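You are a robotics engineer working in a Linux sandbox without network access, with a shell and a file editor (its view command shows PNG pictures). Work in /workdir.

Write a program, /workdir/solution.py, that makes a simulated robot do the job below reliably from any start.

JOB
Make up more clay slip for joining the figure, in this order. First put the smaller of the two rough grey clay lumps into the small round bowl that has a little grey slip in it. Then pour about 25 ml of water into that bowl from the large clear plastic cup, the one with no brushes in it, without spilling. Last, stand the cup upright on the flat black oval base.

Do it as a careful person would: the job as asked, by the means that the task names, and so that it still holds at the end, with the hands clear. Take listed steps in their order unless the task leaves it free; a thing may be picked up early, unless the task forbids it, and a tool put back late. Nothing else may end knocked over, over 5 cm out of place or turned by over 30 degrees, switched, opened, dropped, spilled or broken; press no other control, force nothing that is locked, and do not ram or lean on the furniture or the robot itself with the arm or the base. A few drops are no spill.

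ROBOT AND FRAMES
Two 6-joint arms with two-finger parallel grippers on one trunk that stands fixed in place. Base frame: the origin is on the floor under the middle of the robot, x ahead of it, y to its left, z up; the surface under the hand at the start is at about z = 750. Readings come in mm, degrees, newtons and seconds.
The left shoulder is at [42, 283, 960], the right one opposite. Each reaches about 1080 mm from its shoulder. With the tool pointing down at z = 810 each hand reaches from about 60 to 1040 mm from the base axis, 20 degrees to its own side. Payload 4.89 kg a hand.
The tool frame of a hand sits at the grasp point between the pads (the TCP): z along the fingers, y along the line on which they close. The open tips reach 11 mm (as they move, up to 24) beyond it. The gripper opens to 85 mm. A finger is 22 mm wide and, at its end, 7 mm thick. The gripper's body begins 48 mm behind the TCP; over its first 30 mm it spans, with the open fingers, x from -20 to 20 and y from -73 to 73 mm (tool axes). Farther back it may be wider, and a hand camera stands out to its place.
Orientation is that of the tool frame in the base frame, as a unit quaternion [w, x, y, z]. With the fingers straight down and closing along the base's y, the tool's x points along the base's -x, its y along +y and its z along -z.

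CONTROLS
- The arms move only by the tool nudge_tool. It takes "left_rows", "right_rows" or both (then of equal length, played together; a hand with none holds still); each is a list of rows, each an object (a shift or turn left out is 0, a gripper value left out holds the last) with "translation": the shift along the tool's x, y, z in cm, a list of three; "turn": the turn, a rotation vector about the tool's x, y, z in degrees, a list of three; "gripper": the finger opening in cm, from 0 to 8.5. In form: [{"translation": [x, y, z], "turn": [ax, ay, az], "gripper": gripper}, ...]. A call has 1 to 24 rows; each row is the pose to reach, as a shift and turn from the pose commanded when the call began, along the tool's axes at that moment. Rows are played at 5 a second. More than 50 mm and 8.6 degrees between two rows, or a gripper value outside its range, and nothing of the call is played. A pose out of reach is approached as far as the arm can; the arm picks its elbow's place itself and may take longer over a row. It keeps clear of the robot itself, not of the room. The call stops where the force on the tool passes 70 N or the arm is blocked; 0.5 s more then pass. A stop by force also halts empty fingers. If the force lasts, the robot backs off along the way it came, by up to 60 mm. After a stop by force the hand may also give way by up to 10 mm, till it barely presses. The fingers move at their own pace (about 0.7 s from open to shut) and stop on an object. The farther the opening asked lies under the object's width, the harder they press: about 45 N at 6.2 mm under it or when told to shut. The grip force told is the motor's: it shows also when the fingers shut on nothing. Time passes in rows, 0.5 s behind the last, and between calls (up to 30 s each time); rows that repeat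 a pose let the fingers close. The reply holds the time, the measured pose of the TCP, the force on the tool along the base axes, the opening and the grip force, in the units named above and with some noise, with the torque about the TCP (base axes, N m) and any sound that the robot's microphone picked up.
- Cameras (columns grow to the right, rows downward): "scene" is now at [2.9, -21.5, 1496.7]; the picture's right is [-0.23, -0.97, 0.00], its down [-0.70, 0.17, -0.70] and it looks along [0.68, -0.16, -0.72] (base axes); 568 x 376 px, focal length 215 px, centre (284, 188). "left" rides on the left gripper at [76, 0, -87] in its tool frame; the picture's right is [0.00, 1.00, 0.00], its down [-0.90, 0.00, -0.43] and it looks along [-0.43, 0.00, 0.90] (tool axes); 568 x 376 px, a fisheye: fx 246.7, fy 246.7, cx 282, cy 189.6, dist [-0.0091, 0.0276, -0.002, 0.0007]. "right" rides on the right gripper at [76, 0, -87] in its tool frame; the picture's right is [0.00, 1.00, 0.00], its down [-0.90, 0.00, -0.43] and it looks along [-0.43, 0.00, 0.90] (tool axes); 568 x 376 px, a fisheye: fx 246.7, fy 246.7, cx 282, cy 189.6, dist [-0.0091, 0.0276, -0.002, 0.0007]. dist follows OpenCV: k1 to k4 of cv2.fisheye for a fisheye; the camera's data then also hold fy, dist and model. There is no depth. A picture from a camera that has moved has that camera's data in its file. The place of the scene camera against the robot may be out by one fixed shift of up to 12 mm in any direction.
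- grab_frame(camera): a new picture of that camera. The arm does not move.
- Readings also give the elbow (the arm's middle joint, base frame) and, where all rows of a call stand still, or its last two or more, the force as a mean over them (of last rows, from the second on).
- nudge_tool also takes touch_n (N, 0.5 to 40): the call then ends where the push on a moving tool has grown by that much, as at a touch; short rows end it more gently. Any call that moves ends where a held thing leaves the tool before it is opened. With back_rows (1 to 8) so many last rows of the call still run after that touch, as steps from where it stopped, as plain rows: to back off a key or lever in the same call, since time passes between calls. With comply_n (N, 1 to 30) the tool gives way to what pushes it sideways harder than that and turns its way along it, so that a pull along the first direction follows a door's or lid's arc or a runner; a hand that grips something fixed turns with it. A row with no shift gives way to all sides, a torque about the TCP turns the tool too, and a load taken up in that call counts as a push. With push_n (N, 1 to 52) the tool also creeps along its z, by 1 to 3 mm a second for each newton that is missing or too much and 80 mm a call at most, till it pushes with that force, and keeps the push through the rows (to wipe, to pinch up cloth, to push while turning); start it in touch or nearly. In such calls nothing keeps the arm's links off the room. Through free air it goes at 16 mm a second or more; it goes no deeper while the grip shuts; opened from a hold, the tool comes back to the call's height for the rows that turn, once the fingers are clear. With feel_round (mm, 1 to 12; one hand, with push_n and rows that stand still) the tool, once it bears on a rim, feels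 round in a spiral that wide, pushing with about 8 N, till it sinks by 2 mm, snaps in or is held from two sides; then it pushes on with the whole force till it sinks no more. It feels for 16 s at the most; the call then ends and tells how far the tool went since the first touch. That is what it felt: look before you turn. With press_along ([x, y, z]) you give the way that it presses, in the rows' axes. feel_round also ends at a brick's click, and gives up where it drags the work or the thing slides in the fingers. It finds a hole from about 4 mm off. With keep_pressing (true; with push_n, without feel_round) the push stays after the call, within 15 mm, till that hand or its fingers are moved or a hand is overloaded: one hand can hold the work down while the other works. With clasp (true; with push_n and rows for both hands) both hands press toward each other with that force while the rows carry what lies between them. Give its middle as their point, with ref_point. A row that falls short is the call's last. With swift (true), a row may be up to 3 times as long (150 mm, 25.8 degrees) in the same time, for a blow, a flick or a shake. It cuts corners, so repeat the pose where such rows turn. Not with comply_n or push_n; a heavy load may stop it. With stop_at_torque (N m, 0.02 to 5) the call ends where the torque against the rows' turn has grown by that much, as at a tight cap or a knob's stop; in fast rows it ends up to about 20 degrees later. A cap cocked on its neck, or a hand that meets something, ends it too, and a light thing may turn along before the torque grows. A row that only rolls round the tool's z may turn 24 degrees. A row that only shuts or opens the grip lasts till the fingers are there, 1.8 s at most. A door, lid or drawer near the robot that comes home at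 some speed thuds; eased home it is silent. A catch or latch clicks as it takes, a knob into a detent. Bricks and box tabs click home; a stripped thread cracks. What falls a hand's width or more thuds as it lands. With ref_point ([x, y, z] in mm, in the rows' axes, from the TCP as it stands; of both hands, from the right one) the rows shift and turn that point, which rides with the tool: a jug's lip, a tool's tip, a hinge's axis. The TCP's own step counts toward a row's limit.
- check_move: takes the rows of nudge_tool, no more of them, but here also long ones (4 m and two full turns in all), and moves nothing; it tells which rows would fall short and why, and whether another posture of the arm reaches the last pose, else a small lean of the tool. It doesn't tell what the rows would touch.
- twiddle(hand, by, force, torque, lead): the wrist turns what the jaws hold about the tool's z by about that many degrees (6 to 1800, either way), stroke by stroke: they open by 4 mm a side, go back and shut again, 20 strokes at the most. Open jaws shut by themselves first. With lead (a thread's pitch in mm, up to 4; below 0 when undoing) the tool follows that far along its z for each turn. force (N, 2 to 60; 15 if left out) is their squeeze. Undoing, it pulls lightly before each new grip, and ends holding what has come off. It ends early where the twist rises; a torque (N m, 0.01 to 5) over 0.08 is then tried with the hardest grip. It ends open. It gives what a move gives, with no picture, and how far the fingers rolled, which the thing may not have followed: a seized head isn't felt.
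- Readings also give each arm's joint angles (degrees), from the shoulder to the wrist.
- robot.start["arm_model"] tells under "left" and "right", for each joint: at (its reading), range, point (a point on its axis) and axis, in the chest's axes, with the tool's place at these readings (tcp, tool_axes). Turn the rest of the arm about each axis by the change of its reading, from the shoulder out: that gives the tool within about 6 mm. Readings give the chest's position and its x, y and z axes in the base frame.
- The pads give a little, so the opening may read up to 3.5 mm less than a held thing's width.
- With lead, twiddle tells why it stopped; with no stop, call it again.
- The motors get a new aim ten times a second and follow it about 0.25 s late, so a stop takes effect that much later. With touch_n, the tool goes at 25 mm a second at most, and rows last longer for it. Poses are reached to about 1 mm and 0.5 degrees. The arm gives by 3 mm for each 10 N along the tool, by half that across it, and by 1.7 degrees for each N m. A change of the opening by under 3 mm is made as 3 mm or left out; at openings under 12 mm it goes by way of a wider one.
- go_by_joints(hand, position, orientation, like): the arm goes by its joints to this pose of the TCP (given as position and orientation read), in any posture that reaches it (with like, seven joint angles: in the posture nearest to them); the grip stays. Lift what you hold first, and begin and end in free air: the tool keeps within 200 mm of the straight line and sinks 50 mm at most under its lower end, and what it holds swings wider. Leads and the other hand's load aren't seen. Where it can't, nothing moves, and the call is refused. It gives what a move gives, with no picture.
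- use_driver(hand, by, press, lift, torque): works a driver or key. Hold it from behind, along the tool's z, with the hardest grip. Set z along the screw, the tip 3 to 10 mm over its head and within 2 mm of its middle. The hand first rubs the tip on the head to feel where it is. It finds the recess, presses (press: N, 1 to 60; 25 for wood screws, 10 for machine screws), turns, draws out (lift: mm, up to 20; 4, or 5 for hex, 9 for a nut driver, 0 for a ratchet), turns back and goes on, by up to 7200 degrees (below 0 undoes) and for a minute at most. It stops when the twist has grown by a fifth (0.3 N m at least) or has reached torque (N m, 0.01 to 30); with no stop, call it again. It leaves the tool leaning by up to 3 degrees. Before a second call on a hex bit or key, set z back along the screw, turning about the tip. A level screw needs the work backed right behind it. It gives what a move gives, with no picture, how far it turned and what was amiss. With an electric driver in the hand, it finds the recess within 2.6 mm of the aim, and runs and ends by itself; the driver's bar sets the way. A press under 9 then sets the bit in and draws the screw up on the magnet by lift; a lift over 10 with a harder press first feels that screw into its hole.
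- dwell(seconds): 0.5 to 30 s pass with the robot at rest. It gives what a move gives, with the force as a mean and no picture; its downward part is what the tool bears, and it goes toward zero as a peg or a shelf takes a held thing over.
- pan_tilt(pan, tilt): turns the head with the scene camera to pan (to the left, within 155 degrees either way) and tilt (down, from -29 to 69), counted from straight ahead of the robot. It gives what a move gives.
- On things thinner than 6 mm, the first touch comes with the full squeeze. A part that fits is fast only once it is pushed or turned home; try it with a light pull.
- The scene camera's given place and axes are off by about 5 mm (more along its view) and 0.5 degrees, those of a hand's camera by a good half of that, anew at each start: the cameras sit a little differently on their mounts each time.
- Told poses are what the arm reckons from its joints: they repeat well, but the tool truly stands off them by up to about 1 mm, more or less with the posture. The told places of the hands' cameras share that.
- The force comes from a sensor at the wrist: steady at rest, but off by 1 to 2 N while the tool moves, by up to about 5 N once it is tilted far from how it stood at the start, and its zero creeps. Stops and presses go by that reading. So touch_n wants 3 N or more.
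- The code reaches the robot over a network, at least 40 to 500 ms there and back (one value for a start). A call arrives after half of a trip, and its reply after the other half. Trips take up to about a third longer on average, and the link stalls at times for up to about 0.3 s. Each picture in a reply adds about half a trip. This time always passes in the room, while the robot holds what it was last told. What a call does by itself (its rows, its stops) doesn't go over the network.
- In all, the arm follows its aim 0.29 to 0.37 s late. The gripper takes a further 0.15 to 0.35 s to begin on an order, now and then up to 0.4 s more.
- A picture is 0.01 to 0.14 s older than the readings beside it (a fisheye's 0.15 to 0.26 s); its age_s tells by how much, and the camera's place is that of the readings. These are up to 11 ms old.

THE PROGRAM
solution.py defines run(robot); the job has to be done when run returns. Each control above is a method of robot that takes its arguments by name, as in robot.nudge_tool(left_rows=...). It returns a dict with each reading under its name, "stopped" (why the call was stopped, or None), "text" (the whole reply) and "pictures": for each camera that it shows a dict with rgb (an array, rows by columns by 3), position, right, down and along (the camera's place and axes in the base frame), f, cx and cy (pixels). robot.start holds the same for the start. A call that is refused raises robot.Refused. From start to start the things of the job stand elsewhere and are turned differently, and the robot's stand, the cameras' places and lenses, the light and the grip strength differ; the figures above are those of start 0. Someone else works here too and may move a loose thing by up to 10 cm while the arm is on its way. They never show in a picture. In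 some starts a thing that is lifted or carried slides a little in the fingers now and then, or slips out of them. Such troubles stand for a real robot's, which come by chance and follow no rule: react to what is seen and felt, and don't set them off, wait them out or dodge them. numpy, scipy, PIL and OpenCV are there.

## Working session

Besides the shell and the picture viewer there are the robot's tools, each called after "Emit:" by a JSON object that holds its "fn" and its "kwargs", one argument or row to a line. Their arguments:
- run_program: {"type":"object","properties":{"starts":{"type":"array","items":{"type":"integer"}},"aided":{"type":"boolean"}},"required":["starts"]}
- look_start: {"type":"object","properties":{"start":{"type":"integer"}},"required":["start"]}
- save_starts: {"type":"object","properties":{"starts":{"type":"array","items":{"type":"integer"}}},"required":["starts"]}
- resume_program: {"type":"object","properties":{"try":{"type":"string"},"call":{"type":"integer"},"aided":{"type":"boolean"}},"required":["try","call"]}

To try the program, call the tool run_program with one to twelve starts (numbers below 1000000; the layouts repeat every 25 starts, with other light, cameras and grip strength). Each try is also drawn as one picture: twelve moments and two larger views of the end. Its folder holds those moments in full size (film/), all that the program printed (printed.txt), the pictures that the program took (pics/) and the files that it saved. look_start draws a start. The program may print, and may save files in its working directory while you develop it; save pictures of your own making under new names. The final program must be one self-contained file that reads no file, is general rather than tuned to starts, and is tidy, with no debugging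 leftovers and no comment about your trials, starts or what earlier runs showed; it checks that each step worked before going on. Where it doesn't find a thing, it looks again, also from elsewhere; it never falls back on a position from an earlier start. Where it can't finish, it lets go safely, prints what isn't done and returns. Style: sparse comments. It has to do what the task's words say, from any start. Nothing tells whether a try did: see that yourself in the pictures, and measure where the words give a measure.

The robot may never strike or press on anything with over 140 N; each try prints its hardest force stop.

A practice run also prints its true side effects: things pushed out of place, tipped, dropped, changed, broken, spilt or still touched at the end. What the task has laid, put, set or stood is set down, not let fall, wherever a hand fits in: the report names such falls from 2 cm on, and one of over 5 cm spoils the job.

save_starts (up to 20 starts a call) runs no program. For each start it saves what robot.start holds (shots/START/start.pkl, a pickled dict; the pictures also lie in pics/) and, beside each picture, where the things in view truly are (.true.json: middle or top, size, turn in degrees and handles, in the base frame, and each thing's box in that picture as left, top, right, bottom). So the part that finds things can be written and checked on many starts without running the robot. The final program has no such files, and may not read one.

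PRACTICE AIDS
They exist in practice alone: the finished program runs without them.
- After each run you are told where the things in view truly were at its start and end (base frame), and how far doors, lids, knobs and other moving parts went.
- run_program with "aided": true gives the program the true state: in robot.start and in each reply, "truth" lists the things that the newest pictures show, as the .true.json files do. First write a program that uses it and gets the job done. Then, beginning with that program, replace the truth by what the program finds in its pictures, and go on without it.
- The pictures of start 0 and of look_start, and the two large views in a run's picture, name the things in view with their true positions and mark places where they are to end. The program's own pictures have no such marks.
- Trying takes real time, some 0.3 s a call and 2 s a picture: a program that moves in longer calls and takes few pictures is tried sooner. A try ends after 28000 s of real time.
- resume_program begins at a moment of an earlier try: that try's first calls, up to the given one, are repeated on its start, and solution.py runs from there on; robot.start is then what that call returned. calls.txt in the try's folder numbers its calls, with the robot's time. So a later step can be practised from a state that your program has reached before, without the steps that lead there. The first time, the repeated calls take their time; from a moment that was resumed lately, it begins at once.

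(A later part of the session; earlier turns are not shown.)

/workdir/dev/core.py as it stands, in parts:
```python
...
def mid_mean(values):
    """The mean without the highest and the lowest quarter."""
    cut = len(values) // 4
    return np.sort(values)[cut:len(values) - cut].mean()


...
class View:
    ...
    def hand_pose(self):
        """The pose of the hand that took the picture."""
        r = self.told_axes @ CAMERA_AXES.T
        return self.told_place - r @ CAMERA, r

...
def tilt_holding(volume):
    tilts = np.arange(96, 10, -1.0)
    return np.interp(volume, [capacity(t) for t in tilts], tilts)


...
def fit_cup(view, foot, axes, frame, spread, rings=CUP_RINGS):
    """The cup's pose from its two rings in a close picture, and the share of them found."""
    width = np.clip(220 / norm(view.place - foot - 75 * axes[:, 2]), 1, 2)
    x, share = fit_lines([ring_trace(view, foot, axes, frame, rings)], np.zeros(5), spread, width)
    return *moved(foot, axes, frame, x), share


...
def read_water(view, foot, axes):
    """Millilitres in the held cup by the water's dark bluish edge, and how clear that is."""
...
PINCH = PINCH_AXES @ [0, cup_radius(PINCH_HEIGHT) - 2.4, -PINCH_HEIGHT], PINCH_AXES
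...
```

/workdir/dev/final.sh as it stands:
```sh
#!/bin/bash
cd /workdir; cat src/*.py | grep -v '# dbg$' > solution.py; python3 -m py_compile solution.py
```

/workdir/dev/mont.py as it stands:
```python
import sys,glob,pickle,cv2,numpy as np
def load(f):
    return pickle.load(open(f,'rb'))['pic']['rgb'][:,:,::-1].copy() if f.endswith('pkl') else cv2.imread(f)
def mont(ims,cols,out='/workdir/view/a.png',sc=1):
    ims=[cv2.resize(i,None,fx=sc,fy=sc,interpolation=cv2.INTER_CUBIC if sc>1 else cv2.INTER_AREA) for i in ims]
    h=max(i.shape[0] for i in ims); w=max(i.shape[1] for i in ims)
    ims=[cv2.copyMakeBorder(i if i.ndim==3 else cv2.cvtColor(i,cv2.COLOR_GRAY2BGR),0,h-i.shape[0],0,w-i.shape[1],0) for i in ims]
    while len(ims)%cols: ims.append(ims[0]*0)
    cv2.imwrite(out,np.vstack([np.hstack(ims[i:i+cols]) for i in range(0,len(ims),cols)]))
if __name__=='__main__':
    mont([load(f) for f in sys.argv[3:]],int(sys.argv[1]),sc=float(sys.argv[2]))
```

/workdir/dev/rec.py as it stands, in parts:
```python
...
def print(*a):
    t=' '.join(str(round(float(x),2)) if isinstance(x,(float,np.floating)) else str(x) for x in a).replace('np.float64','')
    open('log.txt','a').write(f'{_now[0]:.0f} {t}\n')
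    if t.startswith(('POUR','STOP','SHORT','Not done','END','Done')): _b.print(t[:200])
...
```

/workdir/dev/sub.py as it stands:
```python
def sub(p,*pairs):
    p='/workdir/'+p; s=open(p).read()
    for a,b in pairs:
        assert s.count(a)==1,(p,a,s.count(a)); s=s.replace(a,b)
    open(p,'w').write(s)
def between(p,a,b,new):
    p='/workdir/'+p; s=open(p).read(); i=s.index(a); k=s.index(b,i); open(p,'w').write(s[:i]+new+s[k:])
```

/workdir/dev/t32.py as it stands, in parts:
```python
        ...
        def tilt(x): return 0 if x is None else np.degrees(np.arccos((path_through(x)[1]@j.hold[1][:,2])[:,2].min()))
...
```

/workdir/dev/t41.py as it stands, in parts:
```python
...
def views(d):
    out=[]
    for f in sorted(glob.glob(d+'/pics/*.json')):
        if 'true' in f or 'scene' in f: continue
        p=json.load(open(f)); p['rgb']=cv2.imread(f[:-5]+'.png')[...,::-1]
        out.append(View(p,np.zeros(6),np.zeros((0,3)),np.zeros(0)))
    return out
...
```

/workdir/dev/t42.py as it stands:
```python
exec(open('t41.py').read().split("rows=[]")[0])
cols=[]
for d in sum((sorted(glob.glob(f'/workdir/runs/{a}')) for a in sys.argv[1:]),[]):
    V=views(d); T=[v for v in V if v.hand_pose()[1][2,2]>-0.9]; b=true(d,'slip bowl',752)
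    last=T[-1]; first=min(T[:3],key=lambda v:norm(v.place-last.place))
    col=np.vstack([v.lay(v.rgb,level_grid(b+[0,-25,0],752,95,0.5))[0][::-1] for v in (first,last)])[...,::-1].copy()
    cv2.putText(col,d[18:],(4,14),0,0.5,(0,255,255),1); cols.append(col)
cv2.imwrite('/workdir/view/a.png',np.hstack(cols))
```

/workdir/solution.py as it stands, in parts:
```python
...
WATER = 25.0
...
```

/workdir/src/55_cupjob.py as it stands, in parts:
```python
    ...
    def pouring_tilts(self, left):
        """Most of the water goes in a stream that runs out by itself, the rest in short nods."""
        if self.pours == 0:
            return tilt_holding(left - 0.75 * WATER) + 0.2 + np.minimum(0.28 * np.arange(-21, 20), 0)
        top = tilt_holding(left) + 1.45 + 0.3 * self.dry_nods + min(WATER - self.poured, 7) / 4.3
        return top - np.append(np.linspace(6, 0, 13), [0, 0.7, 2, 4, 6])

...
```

View /workdir/view/a.png

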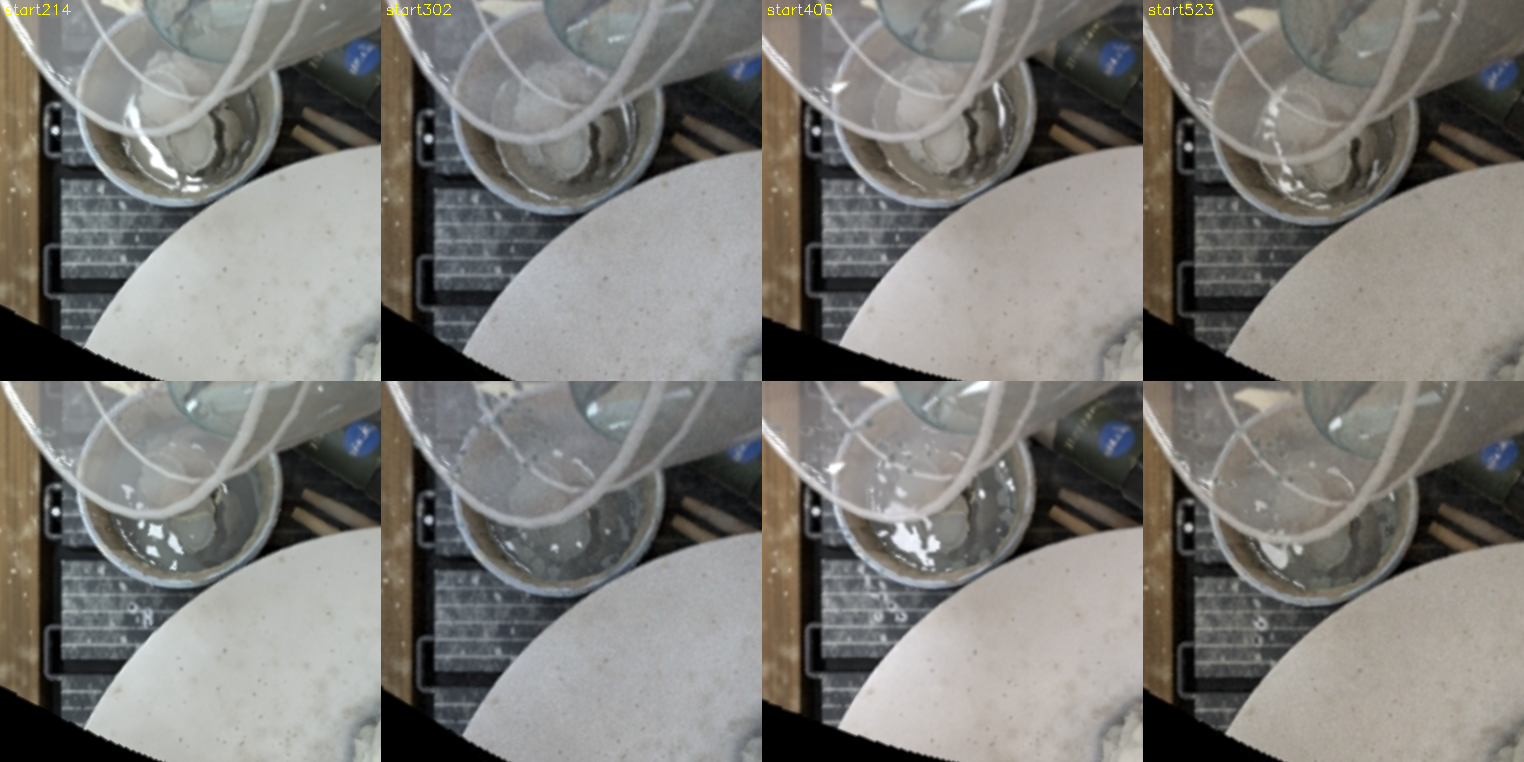

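```bash
cd /workdir/dev; cat > t43.py <<'EOF'
exec(open('t41.py').read().split("rows=[]")[0])
import re
for d in sorted(glob.glob(f'/workdir/runs/{sys.argv[1]}*'),key=lambda d:int(d.split('start')[1])):
    V=views(d); times=[float(l.split()[1]) for l in open(d+'/calls.txt') if 'grab_frame' in l]; V=V[-len(times):]
    groups=[]; t0=-99
    for v,t in zip(V,times):
        p,r=v.hand_pose()
        if r[2,2]>-0.9: 
            pose=p+r@PINCH[0],r@PINCH[1]
            for s in (5,1.5): *pose,share=fit_cup(v,*pose,(p,r),s*np.array([0.4,0.1,1,0.05,0.7]))
            vol,clear=read_water(v,*pose)
            if t-t0>9: groups.append([])
            t0=t
            if clear>0.3: groups[-1].append(vol)
    m=np.array([mid_mean(g) if g else np.nan for g in groups]); print(d[14:],m[0].round(1),(m[0]-m[1:]).round(1),[len(g) for g in groups],open(d+'/printed.txt').read().strip()[-75:-55])
EOF
python3 t43.py 049
```

```text
049_start111 122.1 [20.4 29.5] [3, 3, 3] Done: the lump and 
049_start214 100.7 [15.4 20.9 25. ] [3, 3, 3, 3] Done: the lump and 
049_start302 85.7 [21.2 25.8] [3, 3, 3] Done: the lump and 
049_start406 107.3 [22.7] [3, 3] Done: the lump and 
049_start523 104.8 [19.2 28.2] [3, 3, 3] Done: the lump and 
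049_start605 110.9 [15.8 22.4 23.1] [3, 3, 3, 3] Done: the lump and 
049_start707 94.4 [12.9 16.8 23.8] [3, 6, 3, 3] Done: the lump and 
049_start820 105.9 [20.3 25.4] [3, 3, 3] Done: the lump and 
049_start901 118.2 [22.1 26.6] [3, 3, 3] Done: the lump and 
049_start1004 87.2 [19.  23.2] [3, 3, 3] Done: the lump and 
```

```bash
cd /workdir/dev; cat > t44.py <<'EOF'
from off import *
import re
D=[];S=[]
for d in sorted(glob.glob('/workdir/runs/04[3-8]*')):
    if '045_start23' in d: continue
    left=None; tilt=None
    for l in open(d+'/log.txt'):
        m=re.search(r'pour full (\S+) poured (\S+)',l); n=re.search(r'pour left (\S+)',l)
        if m or n:
            v=float(m[1])-float(m[2]) if m else float(n[1])
            if tilt: (D if tilt[0]>tilt[1]+1 else S).append((left,tilt[0]-tilt_holding(left),left-v))
            left=v; tilt=None
        m=re.search(r' tilt (\S+) (\S+)',l)
        if m: tilt=float(m[1]),float(m[2])
for left,aim,got in ((101.7,4.6,9.1),(85.3,7,5.5),(79.8,4.1,4.1),(64.5,3.8,4.6),(85.6,5.8,9),(95.1,7,6.6),(88.5,2.6,.7),(81.5,7,3.9),(77.6,7,7),(85.6,4.7,5.1),(96.1,2.9,4.5),(68.2,6,4.2)): D.append((left,1.45+aim/4.3,got))
D=np.array(D); S=np.array(S); aim=(D[:,1]-1.45)*4.3
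print(len(D),'diff',(D[:,2]-aim).mean(),(D[:,2]-aim).std())
A=np.c_[aim,D[:,0]-80,np.ones(len(D))]; c=np.linalg.lstsq(A,D[:,2],rcond=None)[0]; r=D[:,2]-A@c; print(c,r.std(),r.std()*np.sqrt(np.diag(np.linalg.inv(A.T@A))))
o=np.argsort(D[:,0]); print(np.c_[D[:,0],aim,D[:,2]][o].round(1).tolist())
print('stream',len(S),S[:,2].mean(),S[:,2].std(),np.sort(S[:,2]).round(1),np.polyfit(S[:,0]-100,S[:,2],1))
EOF
python3 t44.py
```

```text
39 diff -0.20368196713438527 1.6926352641831839
[0.59 0.06 2.  ] 1.4679472842468095 [0.14 0.02 0.78]
[[60.9, 2.4, 2.6], [64.5, 3.8, 4.6], [66.9, 5.0, 5.7], [67.7, 4.7, 4.5], [67.8, 3.5, 2.9], [68.0, 7.0, 7.1], [68.1, 4.1, 3.1], [68.2, 6.0, 4.2], [69.3, 2.5, 3.4], [70.7, 5.2, 5.1], [71.3, 2.6, 2.7], [71.4, 2.5, 3.5], [75.0, 7.0, 7.2], [75.5, 5.4, 4.4], [75.7, 7.0, 4.4], [75.9, 2.5, 0.5], [76.5, 7.0, 7.2], [76.7, 7.0, 5.3], [77.0, 7.0, 6.3], [77.6, 7.0, 7.0], [79.6, 6.2, 3.7], [79.8, 4.1, 4.1], [80.0, 5.5, 4.1], [80.5, 7.0, 4.8], [80.5, 4.3, 7.2], [81.5, 7.0, 3.9], [82.1, 7.0, 5.4], [83.7, 7.0, 4.1], [84.3, 7.0, 6.6], [85.3, 7.0, 5.5], [85.6, 4.7, 5.1], [85.6, 5.8, 9.0], [87.6, 5.7, 6.8], [88.5, 2.6, 0.7], [95.1, 7.0, 6.6], [96.1, 2.9, 4.5], [98.0, 7.0, 8.3], [98.4, 3.2, 5.8], [101.7, 4.6, 9.1]]
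stream 18 18.016666666666666 3.242127216641704 [11.8 13.2 13.5 14.4 15.3 15.5 17.5 18.  19.2 19.2 19.6 19.6 20.1 20.3 20.7 20.9 21.7 23.8] [ 0.08 18.3 ]
```

```bash
cd /workdir; cat > /tmp/ed8.py <<'EOF'
from sub import *
sub('src/55_cupjob.py',("""        top = tilt_holding(left) + 1.45 + 0.3 * self.dry_nods + min(WATER - self.poured, 7) / 4.3
        return top - np.append""","""        beyond = 2.55 - left / 55 + min(WATER - self.poured, 7) / 3.4 + 0.3 * self.dry_nods
        return tilt_holding(left) + beyond - np.append"""))
EOF
PYTHONPATH=dev python3 /tmp/ed8.py; bash dev/build.sh; bash dev/final.sh; diff solution.py dev/final_v1.py; cp solution.py dev/final_v2.py
```

```text
1454,1455c1454,1455
<         beyond = 2.55 - left / 55 + min(WATER - self.poured, 7) / 3.4 + 0.3 * self.dry_nods
<         return tilt_holding(left) + beyond - np.append(np.linspace(6, 0, 13), [0, 0.7, 2, 4, 6])
---
>         top = tilt_holding(left) + 1.45 + 0.3 * self.dry_nods + min(WATER - self.poured, 7) / 4.3
>         return top - np.append(np.linspace(6, 0, 13), [0, 0.7, 2, 4, 6])
```

Emit:
{"fn": "run_program", "kwargs": {
  "starts": [1100,1203,1308,1409,1510,1612,1713,1815,1916,2011]
}}

```text
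start 1100: the program ran to its end; ended at 336 s after 167 calls; force stops 0; side effects: none; picture: runs/050_start1100/film.png
truly, at the start (base frame, mm): small clay lump middle [732.0, 72.0, 820.0]; slip bowl middle [693.0, 276.0, 770.0], turned -90.0 degrees; clear water cup middle [880.0, -148.0, 804.0], turned -142.0 degrees; black oval base middle [499.0, -181.0, 754.0], turned -27.0 degrees; spray button middle [735.0, -141.0, 876.0], slid to -0.0 (shut 0.0, open 6.0); clay rabbit charm middle [749.0, -328.0, 809.0], turned -118.0 degrees; small split ring middle [713.0, -358.0, 799.0], turned -90.0 degrees; small spray bottle middle [735.0, -141.0, 807.0], turned -90.0 degrees; clay cat charm middle [790.0, -354.0, 809.0], turned -85.0 degrees; paint-stained tissue middle [738.0, -228.0, 751.0], its own corners [[638.0, -237.0, 750.0], [673.0, -305.0, 751.0], [838.0, -220.0, 751.0], [804.0, -152.0, 751.0]], 100% lying open; grey tissue middle [752.0, -243.0, 750.0], its own corners [[643.0, -273.0, 750.0], [697.0, -342.0, 750.0], [861.0, -213.0, 750.0], [806.0, -144.0, 750.0]], 100% lying open; white drying plate middle [794.0, -407.0, 802.0], turned -90.0 degrees; paint-stained foam tray middle [772.0, -462.0, 821.0], turned -94.0 degrees; clay bear charm middle [842.0, -355.0, 808.0], turned -77.0 degrees; clay-crusted tub middle [700.0, 426.0, 812.0], turned -50.0 degrees; grey plastic dish middle [794.0, -407.0, 780.0], turned -90.0 degrees
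truly, at the end (base frame, mm): small clay lump middle [691.0, 277.0, 764.0]; slip bowl middle [693.0, 277.0, 770.0], turned -90.0 degrees; clear water cup middle [499.0, -182.0, 813.0], turned -49.0 degrees; black oval base middle [499.0, -181.0, 754.0], turned -27.0 degrees; small spray bottle middle [735.0, -141.0, 807.0], turned -90.0 degrees; clay rabbit charm middle [749.0, -328.0, 809.0], turned -118.0 degrees; small split ring middle [713.0, -358.0, 799.0], turned -90.0 degrees; paint-stained tissue middle [738.0, -228.0, 751.0], its own corners [[638.0, -237.0, 750.0], [673.0, -305.0, 751.0], [838.0, -220.0, 751.0], [804.0, -152.0, 751.0]], 100% lying open; pink smoothing stick middle [719.0, -55.0, 752.0], turned -149.0 degrees; grey tissue middle [752.0, -243.0, 750.0], its own corners [[643.0, -273.0, 750.0], [697.0, -342.0, 750.0], [861.0, -213.0, 750.0], [806.0, -144.0, 750.0]], 100% lying open; clay cat charm middle [790.0, -354.0, 809.0], turned -85.0 degrees; clay bear charm middle [842.0, -355.0, 808.0], turned -77.0 degrees; white drying plate middle [794.0, -407.0, 802.0], turned -90.0 degrees; paint-stained foam tray middle [772.0, -462.0, 821.0], turned -94.0 degrees; grey plastic dish middle [794.0, -407.0, 780.0], turned -90.0 degrees; blue plastic dish middle [794.0, -407.0, 772.0], turned -90.0 degrees
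truly, parts that move: spray button slides from 0 (shut) to 6 (open) mm: -0 at the start, -0 to -0 on the way, -0 at the end; turntable plate turns from 0 (shut) to 360 (open) degrees: -0 at the start, -0.7 to -0 on the way, -0.7 at the end
Done: the lump and 24 ml of water are in the bowl, the cup is on the base.

start 1203: the program ran to its end; ended at 262 s after 130 calls; force stops 0; side effects: none; picture: runs/050_start1203/film.png
truly, at the start (base frame, mm): small clay lump middle [682.0, 22.0, 820.0]; slip bowl middle [643.0, 226.0, 770.0], turned -90.0 degrees; clear water cup middle [830.0, -198.0, 804.0], turned -142.0 degrees; black oval base middle [422.0, -158.0, 754.0], turned -69.0 degrees; spray button middle [685.0, -191.0, 876.0], slid to -0.0 (shut 0.0, open 6.0); small spray bottle middle [685.0, -191.0, 807.0], turned -90.0 degrees; clay rabbit charm middle [699.0, -378.0, 809.0], turned -118.0 degrees; small split ring middle [663.0, -408.0, 799.0], turned -90.0 degrees; clay-crusted tub middle [650.0, 376.0, 812.0], turned -50.0 degrees; clay cat charm middle [740.0, -404.0, 809.0], turned -85.0 degrees; paint-stained tissue middle [688.0, -278.0, 751.0], its own corners [[588.0, -287.0, 750.0], [623.0, -355.0, 751.0], [788.0, -270.0, 751.0], [754.0, -202.0, 751.0]], 100% lying open; grey tissue middle [702.0, -293.0, 750.0], its own corners [[593.0, -323.0, 750.0], [647.0, -392.0, 750.0], [811.0, -263.0, 750.0], [756.0, -194.0, 750.0]], 100% lying open; clay bear charm middle [792.0, -405.0, 808.0], turned -77.0 degrees; cream plastic smoother middle [622.0, 290.0, 751.0], turned -6.0 degrees; pink smoothing stick middle [669.0, -105.0, 752.0], turned -149.0 degrees; white drying plate middle [744.0, -457.0, 802.0],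 turned -90.0 degrees
truly, at the end (base frame, mm): small clay lump middle [641.0, 226.0, 764.0]; slip bowl middle [643.0, 227.0, 770.0], turned -90.0 degrees; clear water cup middle [421.0, -157.0, 813.0], turned -58.0 degrees; black oval base middle [422.0, -158.0, 754.0], turned -69.0 degrees; spray button middle [685.0, -191.0, 876.0], slid to -0.0 (shut 0.0, open 6.0); small spray bottle middle [685.0, -191.0, 807.0], turned -90.0 degrees; pink smoothing stick middle [669.0, -105.0, 752.0], turned -149.0 degrees; paint-stained tissue middle [688.0, -278.0, 751.0], its own corners [[588.0, -287.0, 750.0], [623.0, -355.0, 751.0], [788.0, -270.0, 751.0], [754.0, -202.0, 751.0]], 100% lying open; blue hook tool middle [741.0, -106.0, 754.0], turned -127.0 degrees; grey tissue middle [702.0, -293.0, 750.0], its own corners [[593.0, -323.0, 750.0], [647.0, -392.0, 750.0], [811.0, -263.0, 750.0], [756.0, -194.0, 750.0]], 100% lying open; clay rabbit charm middle [699.0, -378.0, 809.0], turned -118.0 degrees; small split ring middle [663.0, -408.0, 799.0], turned -90.0 degrees; turntable plate middle [736.0, 65.0, 804.0], turned to 0.0 degrees (shut 0.0, open 360.0); big clay lump middle [752.0, 107.0, 821.0]; clay cat charm middle [740.0, -404.0, 809.0], turned -85.0 degrees; clay bear charm middle [792.0, -405.0, 808.0], turned -77.0 degrees
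truly, parts that move: spray button slides from 0 (shut) to 6 (open) mm: -0 at the start, -0 to -0 on the way, -0 at the end; turntable plate turns from 0 (shut) to 360 (open) degrees: -0 at the start, -0 to 0.1 on the way, 0 at the end
Done: the lump and 24 ml of water are in the bowl, the cup is on the base.

start 1308: the program ran to its end; ended at 249 s after 113 calls; force stops 0; side effects: none; picture: runs/050_start1308/film.png
truly, at the start (base frame, mm): small clay lump middle [632.0, 72.0, 820.0]; slip bowl middle [593.0, 277.0, 770.0], turned -90.0 degrees; clear water cup middle [780.0, -148.0, 804.0], turned -142.0 degrees; black oval base middle [419.0, -131.0, 754.0], turned -95.0 degrees; spray button middle [635.0, -141.0, 876.0], slid to -0.0 (shut 0.0, open 6.0); clay-crusted tub middle [600.0, 426.0, 812.0], turned -50.0 degrees; lid middle [776.0, 477.0, 835.0], turned -50.0 degrees; blue paint tube middle [648.0, 322.0, 761.0], turned -36.0 degrees; lid middle [657.0, 414.0, 764.0], turned -16.0 degrees; lid middle [745.0, 354.0, 764.0], turned -150.0 degrees; blue ball tool middle [646.0, 379.0, 756.0], turned 176.0 degrees; pink paint pot middle [755.0, 337.0, 764.0], turned -150.0 degrees; yellow paint pot middle [662.0, 436.0, 764.0], turned -16.0 degrees; lid middle [721.0, 553.0, 831.0], turned -90.0 degrees; grey wooden stick middle [675.0, 272.0, 754.0], turned -26.0 degrees; big clay lump middle [702.0, 157.0, 821.0]
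truly, at the end (base frame, mm): small clay lump middle [594.0, 276.0, 764.0]; slip bowl middle [593.0, 277.0, 770.0], turned -90.0 degrees; clear water cup middle [419.0, -129.0, 813.0], turned -66.0 degrees; black oval base middle [419.0, -131.0, 754.0], turned -95.0 degrees; spray button middle [635.0, -141.0, 876.0], slid to -0.0 (shut 0.0, open 6.0); small spray bottle middle [635.0, -141.0, 807.0], turned -90.0 degrees; pink smoothing stick middle [619.0, -54.0, 752.0], turned -149.0 degrees; paint-stained tissue middle [638.0, -228.0, 751.0], its own corners [[538.0, -237.0, 750.0], [573.0, -305.0, 751.0], [739.0, -219.0, 751.0], [704.0, -152.0, 751.0]], 100% lying open; grey tissue middle [652.0, -243.0, 750.0], its own corners [[543.0, -272.0, 750.0], [597.0, -342.0, 750.0], [761.0, -213.0, 750.0], [706.0, -144.0, 750.0]], 100% lying open; clay rabbit charm middle [649.0, -328.0, 809.0], turned -118.0 degrees; blue hook tool middle [691.0, -56.0, 754.0], turned -127.0 degrees; small split ring middle [613.0, -358.0, 799.0], turned -90.0 degrees; turntable plate middle [686.0, 115.0, 804.0], turned to 0.4 degrees (shut 0.0, open 360.0); clay cat charm middle [690.0, -354.0, 809.0], turned -85.0 degrees; big clay lump middle [702.0, 157.0, 821.0]; clay bear charm middle [742.0, -355.0, 808.0], turned -77.0 degrees
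truly, parts that move: spray button slides from 0 (shut) to 6 (open) mm: -0 at the start, -0 to -0 on the way, -0 at the end; turntable plate turns from 0 (shut) to 360 (open) degrees: -0 at the start, -0 to 0.4 on the way, 0.4 at the end
Done: the lump and 25 ml of water are in the bowl, the cup is on the base.

start 1409: the program ran to its end; ended at 270 s after 131 calls; force stops 0; side effects: none; picture: runs/050_start1409/film.png
truly, at the start (base frame, mm): small clay lump middle [732.0, 22.0, 820.0]; slip bowl middle [693.0, 226.0, 770.0], turned -90.0 degrees; clear water cup middle [880.0, -198.0, 804.0], turned -142.0 degrees; black oval base middle [440.0, 34.0, 754.0], turned -124.0 degrees; clay-crusted tub middle [700.0, 376.0, 812.0], turned -50.0 degrees; spray button middle [735.0, -191.0, 876.0], slid to -0.0 (shut 0.0, open 6.0); lid middle [758.0, 364.0, 764.0], turned -16.0 degrees; cream plastic smoother middle [672.0, 290.0, 751.0], turned -6.0 degrees; yellow paint pot middle [762.0, 386.0, 764.0], turned -16.0 degrees; lid middle [876.0, 427.0, 835.0], turned -50.0 degrees; blue ball tool middle [746.0, 329.0, 756.0], turned 176.0 degrees; lid middle [821.0, 503.0, 831.0], turned -90.0 degrees; blue paint tube middle [748.0, 272.0, 761.0], turned -36.0 degrees; small spray bottle middle [735.0, -191.0, 807.0], turned -90.0 degrees; grey wooden stick middle [775.0, 222.0, 754.0], turned -26.0 degrees; pink-tipped stick middle [766.0, 213.0, 754.0], turned -31.0 degrees
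truly, at the end (base frame, mm): small clay lump middle [692.0, 227.0, 764.0]; slip bowl middle [693.0, 226.0, 770.0], turned -90.0 degrees; clear water cup middle [439.0, 33.0, 813.0], turned -33.0 degrees; black oval base middle [440.0, 34.0, 754.0], turned -124.0 degrees; spray button middle [735.0, -191.0, 876.0], slid to -0.0 (shut 0.0, open 6.0); pink smoothing stick middle [719.0, -105.0, 752.0], turned -149.0 degrees; small spray bottle middle [735.0, -191.0, 807.0], turned -90.0 degrees; clay rabbit charm middle [749.0, -378.0, 809.0], turned -118.0 degrees; turntable plate middle [786.0, 65.0, 804.0], turned to 0.1 degrees (shut 0.0, open 360.0); paint-stained foam tray middle [772.0, -512.0, 821.0], turned -94.0 degrees; big clay lump middle [802.0, 107.0, 821.0]; clay cat charm middle [790.0, -404.0, 809.0], turned -85.0 degrees; white turntable middle [786.0, 65.0, 772.0], turned -90.0 degrees; blue hook tool middle [791.0, -106.0, 754.0], turned -127.0 degrees; white drying plate middle [794.0, -457.0, 802.0], turned -90.0 degrees; paint-stained tissue middle [738.0, -278.0, 751.0], its own corners [[638.0, -287.0, 750.0], [673.0, -355.0, 751.0], [838.0, -270.0, 751.0], [804.0, -202.0, 751.0]], 100% lying open
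truly, parts that move: spray button slides from 0 (shut) to 6 (open) mm: -0 at the start, -0 to -0 on the way, -0 at the end; turntable plate turns from 0 (shut) to 360 (open) degrees: -0 at the start, -0 to 0.2 on the way, 0.1 at the end
Done: the lump and 23 ml of water are in the bowl, the cup is on the base.

start 1510: the program ran to its end; ended at 261 s after 131 calls; force stops 0; side effects: none; picture: runs/050_start1510/film.png
truly, at the start (base frame, mm): small clay lump middle [682.0, 22.0, 820.0]; slip bowl middle [643.0, 226.0, 770.0], turned -90.0 degrees; clear water cup middle [830.0, -198.0, 804.0], turned -142.0 degrees; black oval base middle [466.0, -252.0, 754.0], turned -100.0 degrees; big clay lump middle [752.0, 107.0, 821.0]; blue paint tube middle [698.0, 272.0, 761.0], turned -36.0 degrees; clay-crusted tub middle [650.0, 376.0, 812.0], turned -50.0 degrees; pink-tipped stick middle [716.0, 213.0, 754.0], turned -31.0 degrees; turntable plate middle [736.0, 65.0, 804.0], turned to -0.0 degrees (shut 0.0, open 360.0); grey wooden stick middle [725.0, 222.0, 754.0], turned -26.0 degrees; cream plastic smoother middle [622.0, 290.0, 751.0], turned -6.0 degrees; spray button middle [685.0, -191.0, 876.0], slid to -0.0 (shut 0.0, open 6.0); blue ball tool middle [696.0, 329.0, 756.0], turned 176.0 degrees; pink paint pot middle [805.0, 287.0, 764.0], turned -150.0 degrees; lid middle [795.0, 304.0, 764.0], turned -150.0 degrees; lid middle [708.0, 364.0, 764.0], turned -16.0 degrees
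truly, at the end (base frame, mm): small clay lump middle [642.0, 227.0, 764.0]; slip bowl middle [643.0, 226.0, 770.0], turned -90.0 degrees; clear water cup middle [467.0, -251.0, 813.0], turned -74.0 degrees; black oval base middle [466.0, -252.0, 754.0], turned -100.0 degrees; spray button middle [685.0, -191.0, 876.0], slid to -0.0 (shut 0.0, open 6.0); small spray bottle middle [685.0, -191.0, 807.0], turned -90.0 degrees; clay rabbit charm middle [699.0, -378.0, 809.0], turned -118.0 degrees; small split ring middle [663.0, -408.0, 799.0], turned -90.0 degrees; paint-stained tissue middle [688.0, -278.0, 751.0], its own corners [[588.0, -287.0, 750.0], [623.0, -355.0, 751.0], [788.0, -270.0, 751.0], [754.0, -202.0, 751.0]], 100% lying open; grey tissue middle [702.0, -293.0, 750.0], its own corners [[593.0, -323.0, 750.0], [647.0, -392.0, 750.0], [811.0, -263.0, 750.0], [756.0, -194.0, 750.0]], 100% lying open; clay cat charm middle [740.0, -404.0, 809.0], turned -85.0 degrees; pink smoothing stick middle [669.0, -105.0, 752.0], turned -149.0 degrees; clay bear charm middle [792.0, -405.0, 808.0], turned -77.0 degrees; white drying plate middle [744.0, -457.0, 802.0], turned -90.0 degrees; blue hook tool middle [741.0, -106.0, 754.0], turned -127.0 degrees; paint-stained foam tray middle [722.0, -512.0, 821.0], turned -94.0 degrees
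truly, parts that move: turntable plate turns from 0 (shut) to 360 (open) degrees: -0 at the start, -0 to 0.2 on the way, 0.2 at the end; spray button slides from 0 (shut) to 6 (open) mm: -0 at the start, -0 to -0 on the way, -0 at the end
Done: the lump and 24 ml of water are in the bowl, the cup is on the base.

start 1612: the program ran to its end; ended at 306 s after 143 calls; force stops 0; side effects: none; picture: runs/050_start1612/film.png
truly, at the start (base frame, mm): small clay lump middle [682.0, 72.0, 820.0]; slip bowl middle [643.0, 277.0, 770.0], turned -90.0 degrees; clear water cup middle [830.0, -148.0, 804.0], turned -142.0 degrees; black oval base middle [457.0, -104.0, 754.0], turned -152.0 degrees; clay-crusted tub middle [650.0, 426.0, 812.0], turned -50.0 degrees; spray button middle [685.0, -141.0, 876.0], slid to -0.0 (shut 0.0, open 6.0); cream plastic smoother middle [622.0, 340.0, 751.0], turned -6.0 degrees; lid middle [707.0, 414.0, 764.0], turned -16.0 degrees; yellow paint pot middle [712.0, 436.0, 764.0], turned -16.0 degrees; blue ball tool middle [696.0, 379.0, 756.0], turned 176.0 degrees; blue paint tube middle [698.0, 322.0, 761.0], turned -36.0 degrees; lid middle [771.0, 553.0, 831.0], turned -90.0 degrees; lid middle [826.0, 477.0, 835.0], turned -50.0 degrees; small spray bottle middle [685.0, -141.0, 807.0], turned -90.0 degrees; grey wooden stick middle [725.0, 272.0, 754.0], turned -26.0 degrees; pink-tipped stick middle [716.0, 263.0, 754.0], turned -31.0 degrees
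truly, at the end (base frame, mm): small clay lump middle [642.0, 276.0, 764.0]; slip bowl middle [643.0, 277.0, 770.0], turned -90.0 degrees; clear water cup middle [456.0, -104.0, 813.0], turned -54.0 degrees; black oval base middle [457.0, -104.0, 754.0], turned -152.0 degrees; spray button middle [685.0, -141.0, 876.0], slid to -0.0 (shut 0.0, open 6.0); small spray bottle middle [685.0, -141.0, 807.0], turned -90.0 degrees; pink smoothing stick middle [669.0, -54.0, 752.0], turned -149.0 degrees; paint-stained tissue middle [688.0, -228.0, 751.0], its own corners [[588.0, -237.0, 750.0], [623.0, -305.0, 751.0], [789.0, -219.0, 751.0], [754.0, -152.0, 751.0]], 100% lying open; blue hook tool middle [741.0, -56.0, 754.0], turned -127.0 degrees; grey tissue middle [702.0, -243.0, 750.0], its own corners [[593.0, -272.0, 750.0], [647.0, -342.0, 750.0], [811.0, -213.0, 750.0], [756.0, -144.0, 750.0]], 100% lying open; clay rabbit charm middle [699.0, -328.0, 809.0], turned -118.0 degrees; turntable plate middle [736.0, 115.0, 804.0], turned to -0.2 degrees (shut 0.0, open 360.0); small split ring middle [663.0, -358.0, 799.0], turned -90.0 degrees; big clay lump middle [752.0, 157.0, 821.0]; clay cat charm middle [740.0, -354.0, 809.0], turned -85.0 degrees; lid middle [905.0, -122.0, 822.0], turned -162.0 degrees
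truly, parts that move: spray button slides from 0 (shut) to 6 (open) mm: -0 at the start, -0 to -0 on the way, -0 at the end; turntable plate turns from 0 (shut) to 360 (open) degrees: -0 at the start, -0.2 to -0 on the way, -0.2 at the end
Done: the lump and 26 ml of water are in the bowl, the cup is on the base.

start 1713: the program ran to its end; ended at 244 s after 121 calls; force stops 0; side effects: none; picture: runs/050_start1713/film.png
truly, at the start (base frame, mm): small clay lump middle [682.0, 22.0, 820.0]; slip bowl middle [643.0, 226.0, 770.0], turned -90.0 degrees; clear water cup middle [830.0, -198.0, 804.0], turned -142.0 degrees; black oval base middle [479.0, -17.0, 754.0], turned 81.0 degrees; spray button middle [685.0, -191.0, 876.0], slid to -0.0 (shut 0.0, open 6.0); clay-crusted tub middle [650.0, 376.0, 812.0], turned -50.0 degrees; big clay lump middle [752.0, 107.0, 821.0]; blue paint tube middle [698.0, 272.0, 761.0], turned -36.0 degrees; small spray bottle middle [685.0, -191.0, 807.0], turned -90.0 degrees; lid middle [826.0, 427.0, 835.0], turned -50.0 degrees; lid middle [708.0, 364.0, 764.0], turned -16.0 degrees; cream plastic smoother middle [622.0, 290.0, 751.0], turned -6.0 degrees; blue ball tool middle [696.0, 329.0, 756.0], turned 176.0 degrees; grey wooden stick middle [725.0, 222.0, 754.0], turned -26.0 degrees; pink-tipped stick middle [716.0, 213.0, 754.0], turned -31.0 degrees; yellow paint pot middle [712.0, 386.0, 764.0], turned -16.0 degrees
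truly, at the end (base frame, mm): small clay lump middle [643.0, 227.0, 764.0]; slip bowl middle [643.0, 226.0, 770.0], turned -90.0 degrees; clear water cup middle [479.0, -15.0, 813.0], turned -41.0 degrees; black oval base middle [479.0, -17.0, 754.0], turned 81.0 degrees; spray button middle [685.0, -191.0, 876.0], slid to -0.0 (shut 0.0, open 6.0); turntable plate middle [736.0, 65.0, 804.0], turned to -0.1 degrees (shut 0.0, open 360.0); big clay lump middle [752.0, 107.0, 821.0]; pink smoothing stick middle [669.0, -105.0, 752.0], turned -149.0 degrees; small spray bottle middle [685.0, -191.0, 807.0], turned -90.0 degrees; blue hook tool middle [741.0, -106.0, 754.0], turned -127.0 degrees; pink-tipped stick middle [716.0, 213.0, 754.0], turned -31.0 degrees; grey wooden stick middle [725.0, 222.0, 754.0], turned -26.0 degrees; cream plastic smoother middle [622.0, 290.0, 751.0], turned -6.0 degrees; blue paint tube middle [698.0, 272.0, 761.0], turned -36.0 degrees; paint-stained tissue middle [688.0, -278.0, 751.0], its own corners [[588.0, -287.0, 750.0], [623.0, -355.0, 751.0], [788.0, -270.0, 751.0], [754.0, -202.0, 751.0]], 100% lying open; grey tissue middle [702.0, -293.0, 750.0], its own corners [[593.0, -323.0, 750.0], [647.0, -392.0, 750.0], [811.0, -263.0, 750.0], [756.0, -194.0, 750.0]], 100% lying open
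truly, parts that move: spray button slides from 0 (shut) to 6 (open) mm: -0 at the start, -0 to -0 on the way, -0 at the end; turntable plate turns from 0 (shut) to 360 (open) degrees: -0 at the start, -0.1 to -0 on the way, -0.1 at the end
Done: the lump and 26 ml of water are in the bowl, the cup is on the base.

start 1815: the program ran to its end; ended at 233 s after 121 calls; force stops 0; side effects: none; picture: runs/050_start1815/film.png
truly, at the start (base frame, mm): small clay lump middle [682.0, 72.0, 820.0]; slip bowl middle [643.0, 276.0, 770.0], turned -90.0 degrees; clear water cup middle [830.0, -148.0, 804.0], turned -142.0 degrees; black oval base middle [441.0, -166.0, 754.0], turned 77.0 degrees; spray button middle [685.0, -141.0, 876.0], slid to -0.0 (shut 0.0, open 6.0); small spray bottle middle [685.0, -141.0, 807.0], turned -90.0 degrees; clay rabbit charm middle [699.0, -328.0, 809.0], turned -118.0 degrees; paint-stained tissue middle [688.0, -228.0, 751.0], its own corners [[588.0, -237.0, 750.0], [623.0, -305.0, 751.0], [788.0, -220.0, 751.0], [754.0, -152.0, 751.0]], 100% lying open; pink smoothing stick middle [669.0, -55.0, 752.0], turned -149.0 degrees; small split ring middle [663.0, -358.0, 799.0], turned -90.0 degrees; grey tissue middle [702.0, -243.0, 750.0], its own corners [[593.0, -273.0, 750.0], [647.0, -342.0, 750.0], [811.0, -213.0, 750.0], [756.0, -144.0, 750.0]], 100% lying open; clay cat charm middle [740.0, -354.0, 809.0], turned -85.0 degrees; blue hook tool middle [741.0, -56.0, 754.0], turned -127.0 degrees; clay bear charm middle [792.0, -355.0, 808.0], turned -77.0 degrees; clay-crusted tub middle [650.0, 426.0, 812.0], turned -50.0 degrees; white drying plate middle [744.0, -407.0, 802.0], turned -90.0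 degrees
truly, at the end (base frame, mm): small clay lump middle [642.0, 277.0, 764.0]; slip bowl middle [643.0, 276.0, 770.0], turned -90.0 degrees; clear water cup middle [441.0, -165.0, 813.0], turned -68.0 degrees; black oval base middle [441.0, -166.0, 754.0], turned 77.0 degrees; spray button middle [685.0, -141.0, 876.0], slid to -0.0 (shut 0.0, open 6.0); small spray bottle middle [685.0, -141.0, 807.0], turned -90.0 degrees; pink smoothing stick middle [669.0, -55.0, 752.0], turned -149.0 degrees; paint-stained tissue middle [688.0, -228.0, 751.0], its own corners [[588.0, -237.0, 750.0], [623.0, -305.0, 751.0], [788.0, -220.0, 751.0], [754.0, -152.0, 751.0]], 100% lying open; clay rabbit charm middle [699.0, -328.0, 809.0], turned -118.0 degrees; small split ring middle [663.0, -358.0, 799.0], turned -90.0 degrees; grey tissue middle [702.0, -243.0, 750.0], its own corners [[593.0, -273.0, 750.0], [647.0, -342.0, 750.0], [811.0, -213.0, 750.0], [756.0, -144.0, 750.0]], 100% lying open; clay cat charm middle [740.0, -354.0, 809.0], turned -85.0 degrees; blue hook tool middle [741.0, -56.0, 754.0], turned -127.0 degrees; clay bear charm middle [792.0, -355.0, 808.0], turned -77.0 degrees; white drying plate middle [744.0, -407.0, 802.0], turned -90.0 degrees; turntable plate middle [736.0, 115.0, 804.0], turned to 0.3 degrees (shut 0.0, open 360.0)
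truly, parts that move: spray button slides from 0 (shut) to 6 (open) mm: -0 at the start, -0 to -0 on the way, -0 at the end; turntable plate turns from 0 (shut) to 360 (open) degrees: -0 at the start, -0 to 0.3 on the way, 0.3 at the end
Done: the lump and 26 ml of water are in the bowl, the cup is on the base.

start 1916: the program ran to its end; ended at 251 s after 130 calls; force stops 0; side effects: none; picture: runs/050_start1916/film.png
truly, at the start (base frame, mm): small clay lump middle [682.0, 72.0, 820.0]; slip bowl middle [643.0, 276.0, 770.0], turned -90.0 degrees; clear water cup middle [830.0, -148.0, 804.0], turned -142.0 degrees; black oval base middle [535.0, -87.0, 754.0], turned 166.0 degrees; spray button middle [685.0, -141.0, 876.0], slid to -0.0 (shut 0.0, open 6.0); clay-crusted tub middle [650.0, 426.0, 812.0], turned -50.0 degrees; cream plastic smoother middle [622.0, 340.0, 751.0], turned -6.0 degrees; small spray bottle middle [685.0, -141.0, 807.0], turned -90.0 degrees; big clay lump middle [752.0, 157.0, 821.0]; blue paint tube middle [698.0, 322.0, 761.0], turned -36.0 degrees; pink-tipped stick middle [716.0, 263.0, 754.0], turned -31.0 degrees; grey wooden stick middle [725.0, 272.0, 754.0], turned -26.0 degrees; turntable plate middle [736.0, 115.0, 804.0], turned to -0.0 degrees (shut 0.0, open 360.0); blue ball tool middle [696.0, 379.0, 756.0], turned 176.0 degrees; lid middle [708.0, 414.0, 764.0], turned -16.0 degrees; clay rabbit charm middle [699.0, -328.0, 809.0], turned -118.0 degrees
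truly, at the end (base frame, mm): small clay lump middle [642.0, 277.0, 764.0]; slip bowl middle [643.0, 276.0, 770.0], turned -90.0 degrees; clear water cup middle [535.0, -87.0, 813.0], turned -57.0 degrees; black oval base middle [535.0, -87.0, 754.0], turned 166.0 degrees; spray button middle [685.0, -141.0, 876.0], slid to -0.0 (shut 0.0, open 6.0); small spray bottle middle [685.0, -141.0, 807.0], turned -90.0 degrees; pink smoothing stick middle [669.0, -55.0, 752.0], turned -149.0 degrees; blue hook tool middle [741.0, -56.0, 754.0], turned -127.0 degrees; turntable plate middle [736.0, 115.0, 804.0], turned to 0.0 degrees (shut 0.0, open 360.0); paint-stained tissue middle [688.0, -228.0, 751.0], its own corners [[588.0, -237.0, 750.0], [623.0, -305.0, 751.0], [788.0, -220.0, 751.0], [754.0, -152.0, 751.0]], 100% lying open; grey tissue middle [702.0, -243.0, 750.0], its own corners [[593.0, -273.0, 750.0], [647.0, -342.0, 750.0], [811.0, -213.0, 750.0], [756.0, -144.0, 750.0]], 100% lying open; big clay lump middle [752.0, 157.0, 821.0]; clay rabbit charm middle [699.0, -328.0, 809.0], turned -118.0 degrees; lid middle [905.0, -122.0, 822.0], turned -162.0 degrees; small split ring middle [663.0, -358.0, 799.0], turned -90.0 degrees; clay cat charm middle [740.0, -354.0, 809.0], turned -85.0 degrees
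truly, parts that move: spray button slides from 0 (shut) to 6 (open) mm: -0 at the start, -0 to -0 on the way, -0 at the end; turntable plate turns from 0 (shut) to 360 (open) degrees: -0 at the start, -0 to 0.2 on the way, 0 at the end
Done: the lump and 23 ml of water are in the bowl, the cup is on the base.

start 2011: the program ran to its end; ended at 224 s after 127 calls; force stops 0; side effects: water cup tipped; spilled 62 ml or g; water cup was dropped, not set down; something was spilt; picture: runs/050_start2011/film.png
truly, at the start (base frame, mm): small clay lump middle [498.0, -891.0, 820.0]; slip bowl middle [615.0, -719.0, 770.0], turned -135.0 degrees; clear water cup middle [447.0, -1151.0, 804.0], turned 173.0 degrees; black oval base middle [65.0, -886.0, 754.0], turned 148.0 degrees; clay-crusted tub middle [725.0, -618.0, 812.0], turned -95.0 degrees; cream plastic smoother middle [645.0, -659.0, 751.0], turned -51.0 degrees; blue paint tube middle [686.0, -725.0, 761.0], turned -81.0 degrees; big clay lump middle [608.0, -880.0, 821.0]
truly, at the end (base frame, mm): slip bowl middle [615.0, -720.0, 770.0], turned -132.0 degrees; clear water cup middle [618.0, -702.0, 823.0], turned 149.0 degrees; black oval base middle [65.0, -886.0, 754.0], turned 148.0 degrees; lid middle [886.0, -706.0, 835.0], turned -95.0 degrees; clay-crusted tub middle [725.0, -618.0, 812.0], turned -95.0 degrees; lid middle [901.0, -614.0, 831.0], turned -135.0 degrees; lid middle [758.0, -667.0, 764.0], turned -61.0 degrees; gesso jar middle [885.0, -706.0, 796.0], turned -95.0 degrees; yellow paint pot middle [777.0, -655.0, 764.0], turned -61.0 degrees; lid middle [778.0, -771.0, 764.0], turned 166.0 degrees; blue ball tool middle [725.0, -684.0,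 756.0], turned 131.0 degrees; pink paint pot middle [772.0, -790.0, 764.0], turned 166.0 degrees; blue paint tube middle [686.0, -725.0, 761.0], turned -81.0 degrees; white glue bottle middle [901.0, -614.0, 794.0], turned -135.0 degrees; blue cone tool middle [805.0, -777.0, 754.0], turned -105.0 degrees; blue paddle tool middle [815.0, -787.0, 754.0], turned -106.0 degrees
truly, parts that move: turntable plate turns from 0 (shut) to 360 (open) degrees: -0 at the start, -0.6 to -0 on the way, -0.6 at the end; spray button slides from 0 (shut) to 6 (open) mm: -0 at the start, -0 to -0 on the way, -0 at the end
Not done: 25 ml of water into the bowl; the cup onto the base (no room to take the cup and pour from it).
```

```bash
cd /workdir; awk '$1>=62 && $1<=112{printf "%s %s %s | ", $1,$2,$4}' runs/050_start2011/calls.txt; echo; cat runs/050_start2011/printed.txt; cd dev; cat > t45.py <<'EOF'
exec(open('t41.py').read().split("rows=[]")[0])
d='/workdir/runs/'+sys.argv[1]; t0,t1=map(float,sys.argv[2:4])
V=views(d); times=[float(l.split()[1]) for l in open(d+'/calls.txt') if 'grab_frame' in l]; V=V[-len(times):]
ims=[]
for v,t in zip(V,times):
    if t0<=t<=t1:
        p,r=v.hand_pose(); pose=p+r@PINCH[0],r@PINCH[1]
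        for s in (5,1.5): *pose,share=fit_cup(v,*pose,(p,r),s*np.array([0.4,0.1,1,0.05,0.7]))
        h=(pose[0]-p)@r,r.T@pose[1]
        print(t,p.round(),'tilt',round(np.degrees(np.arccos(-r[2,2]))),round(share,2),(h[0]+95*h[1][:,2]).round(1),(h[1][:,2]*57.3).round(1)[:2])
        im=cv2.resize(v.rgb[...,::-1],None,fx=.66,fy=.66,interpolation=cv2.INTER_AREA); cv2.putText(im,str(t),(4,14),0,0.5,(0,255,255),1); ims.append(im)
ims=ims[-12:]
while len(ims)%4: ims.append(ims[0]*0)
cv2.imwrite('/workdir/view/a.png',np.vstack([np.hstack(ims[i:i+4]) for i in range(0,len(ims),4)]))
EOF
python3 t45.py 050_start2011 125 220
```

```text
62 114.4 grab_frame | 63 119.9 nudge_tool | 64 122.2 nudge_tool | 65 123.2 nudge_tool | 66 123.3 grab_frame | 67 126.2 nudge_tool | 68 126.3 grab_frame | 69 129.8 nudge_tool | 70 129.9 grab_frame | 71 132.2 nudge_tool | 72 132.3 grab_frame | 73 134.2 nudge_tool | 74 134.3 grab_frame | 75 137.9 nudge_tool | 76 137.9 grab_frame | 77 142.7 nudge_tool | 78 142.8 grab_frame | 79 145.5 nudge_tool | 80 149.0 nudge_tool | 81 151.0 nudge_tool | 82 154.7 nudge_tool | 83 160.2 nudge_tool | 84 160.2 grab_frame | 85 162.4 nudge_tool | 86 162.5 grab_frame | 87 164.2 nudge_tool | 88 164.2 grab_frame | 89 166.3 nudge_tool | 90 166.4 grab_frame | 91 172.5 nudge_tool | 92 174.2 nudge_tool | 93 175.3 nudge_tool | 94 175.3 grab_frame | 95 176.5 nudge_tool | 96 178.0 nudge_tool | 97 178.0 grab_frame | 98 180.2 nudge_tool | 99 180.2 grab_frame | 100 182.0 nudge_tool | 101 182.0 grab_frame | 102 184.1 nudge_tool | 103 184.2 grab_frame | 104 190.5 nudge_tool | 105 190.6 grab_frame | 106 192.8 nudge_tool | 107 192.8 grab_frame | 108 194.5 nudge_tool | 109 194.6 grab_frame | 110 196.7 nudge_tool | 111 196.8 grab_frame | 112 203.4 nudge_tool | 
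Not done: 25 ml of water into the bowl; the cup onto the base (no room to take the cup and pour from it).
126.3 [  399. -1159.   897.] tilt 8 0.48 [-1.4 41.  -1.6] [3.5 7.9]
129.9 [  408. -1158.   835.] tilt 8 0.68 [ 1.7 37.2 -2.8] [1.1 7.8]
132.3 [  408. -1158.   835.] tilt 8 0.56 [-0.8 39.9  2.3] [1.9 7.7]
134.3 [  408. -1158.   855.] tilt 8 0.47 [ -0.3  39.9 -12.1] [-3.9  7.8]
137.9 [  409. -1157.   986.] tilt 8 0.45 [-2.8 39.2 -3. ] [2.1 7.8]
142.8 [ 596. -826. 1007.] tilt 14 0.47 [-1.6 38.9 -0.6] [-3.3  7.7]
160.2 [ 543. -662. 1013.] tilt 0 0.51 [-1.6 40.1  1.3] [6.7 7.5]/workdir/dev/t45.py:10: RuntimeWarning: invalid value encountered in arccos
  print(t,p.round(),'tilt',round(np.degrees(np.arccos(-r[2,2]))),round(share,2),(h[0]+95*h[1][:,2]).round(1),(h[1][:,2]*57.3).round(1)[:2])
Traceback (most recent call last):
  File "/workdir/dev/t45.py", line 10, in <module>
    print(t,p.round(),'tilt',round(np.degrees(np.arccos(-r[2,2]))),round(share,2),(h[0]+95*h[1][:,2]).round(1),(h[1][:,2]*57.3).round(1)[:2])
                             ~~~~~^^^^^^^^^^^^^^^^^^^^^^^^^^^^^^^^
ValueError: cannot convert float NaN to integer
```

```bash
cd /workdir/dev; sed -i 's/np.arccos(-r\[2,2\])/np.arccos(min(-r[2,2],1))/' t45.py; python3 t45.py 050_start2011 125 179 && echo ok
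```

```text
126.3 [  399. -1159.   897.] tilt 8 0.48 [-1.4 41.  -1.6] [3.5 7.9]
129.9 [  408. -1158.   835.] tilt 8 0.68 [ 1.7 37.2 -2.8] [1.1 7.8]
132.3 [  408. -1158.   835.] tilt 8 0.56 [-0.8 39.9  2.3] [1.9 7.7]
134.3 [  408. -1158.   855.] tilt 8 0.47 [ -0.3  39.9 -12.1] [-3.9  7.8]
137.9 [  409. -1157.   986.] tilt 8 0.45 [-2.8 39.2 -3. ] [2.1 7.8]
142.8 [ 596. -826. 1007.] tilt 14 0.47 [-1.6 38.9 -0.6] [-3.3  7.7]
160.2 [ 543. -662. 1013.] tilt 0 0.51 [-1.6 40.1  1.3] [6.7 7.5]
162.5 [ 568. -601. 1012.] tilt 0 0.51 [ 4.7 40.5 -5.1] [2.3 8. ]
164.2 [ 657. -638. 1013.] tilt 0 0.46 [-2.5 39.9 -5.7] [-8.   7.7]
166.4 [ 630. -700. 1013.] tilt 0 0.5 [ 1.9 38.4 -3.9] [-3.3  7.9]
175.3 [ 758. -789.  945.] tilt 8 0.5 [-1.1 39.1 -2.7] [-4.4  7.4]
178.0 [ 738. -756. 1014.] tilt 1 0.5 [ 1.3 40.6  1.2] [2. 8.]
ok
```

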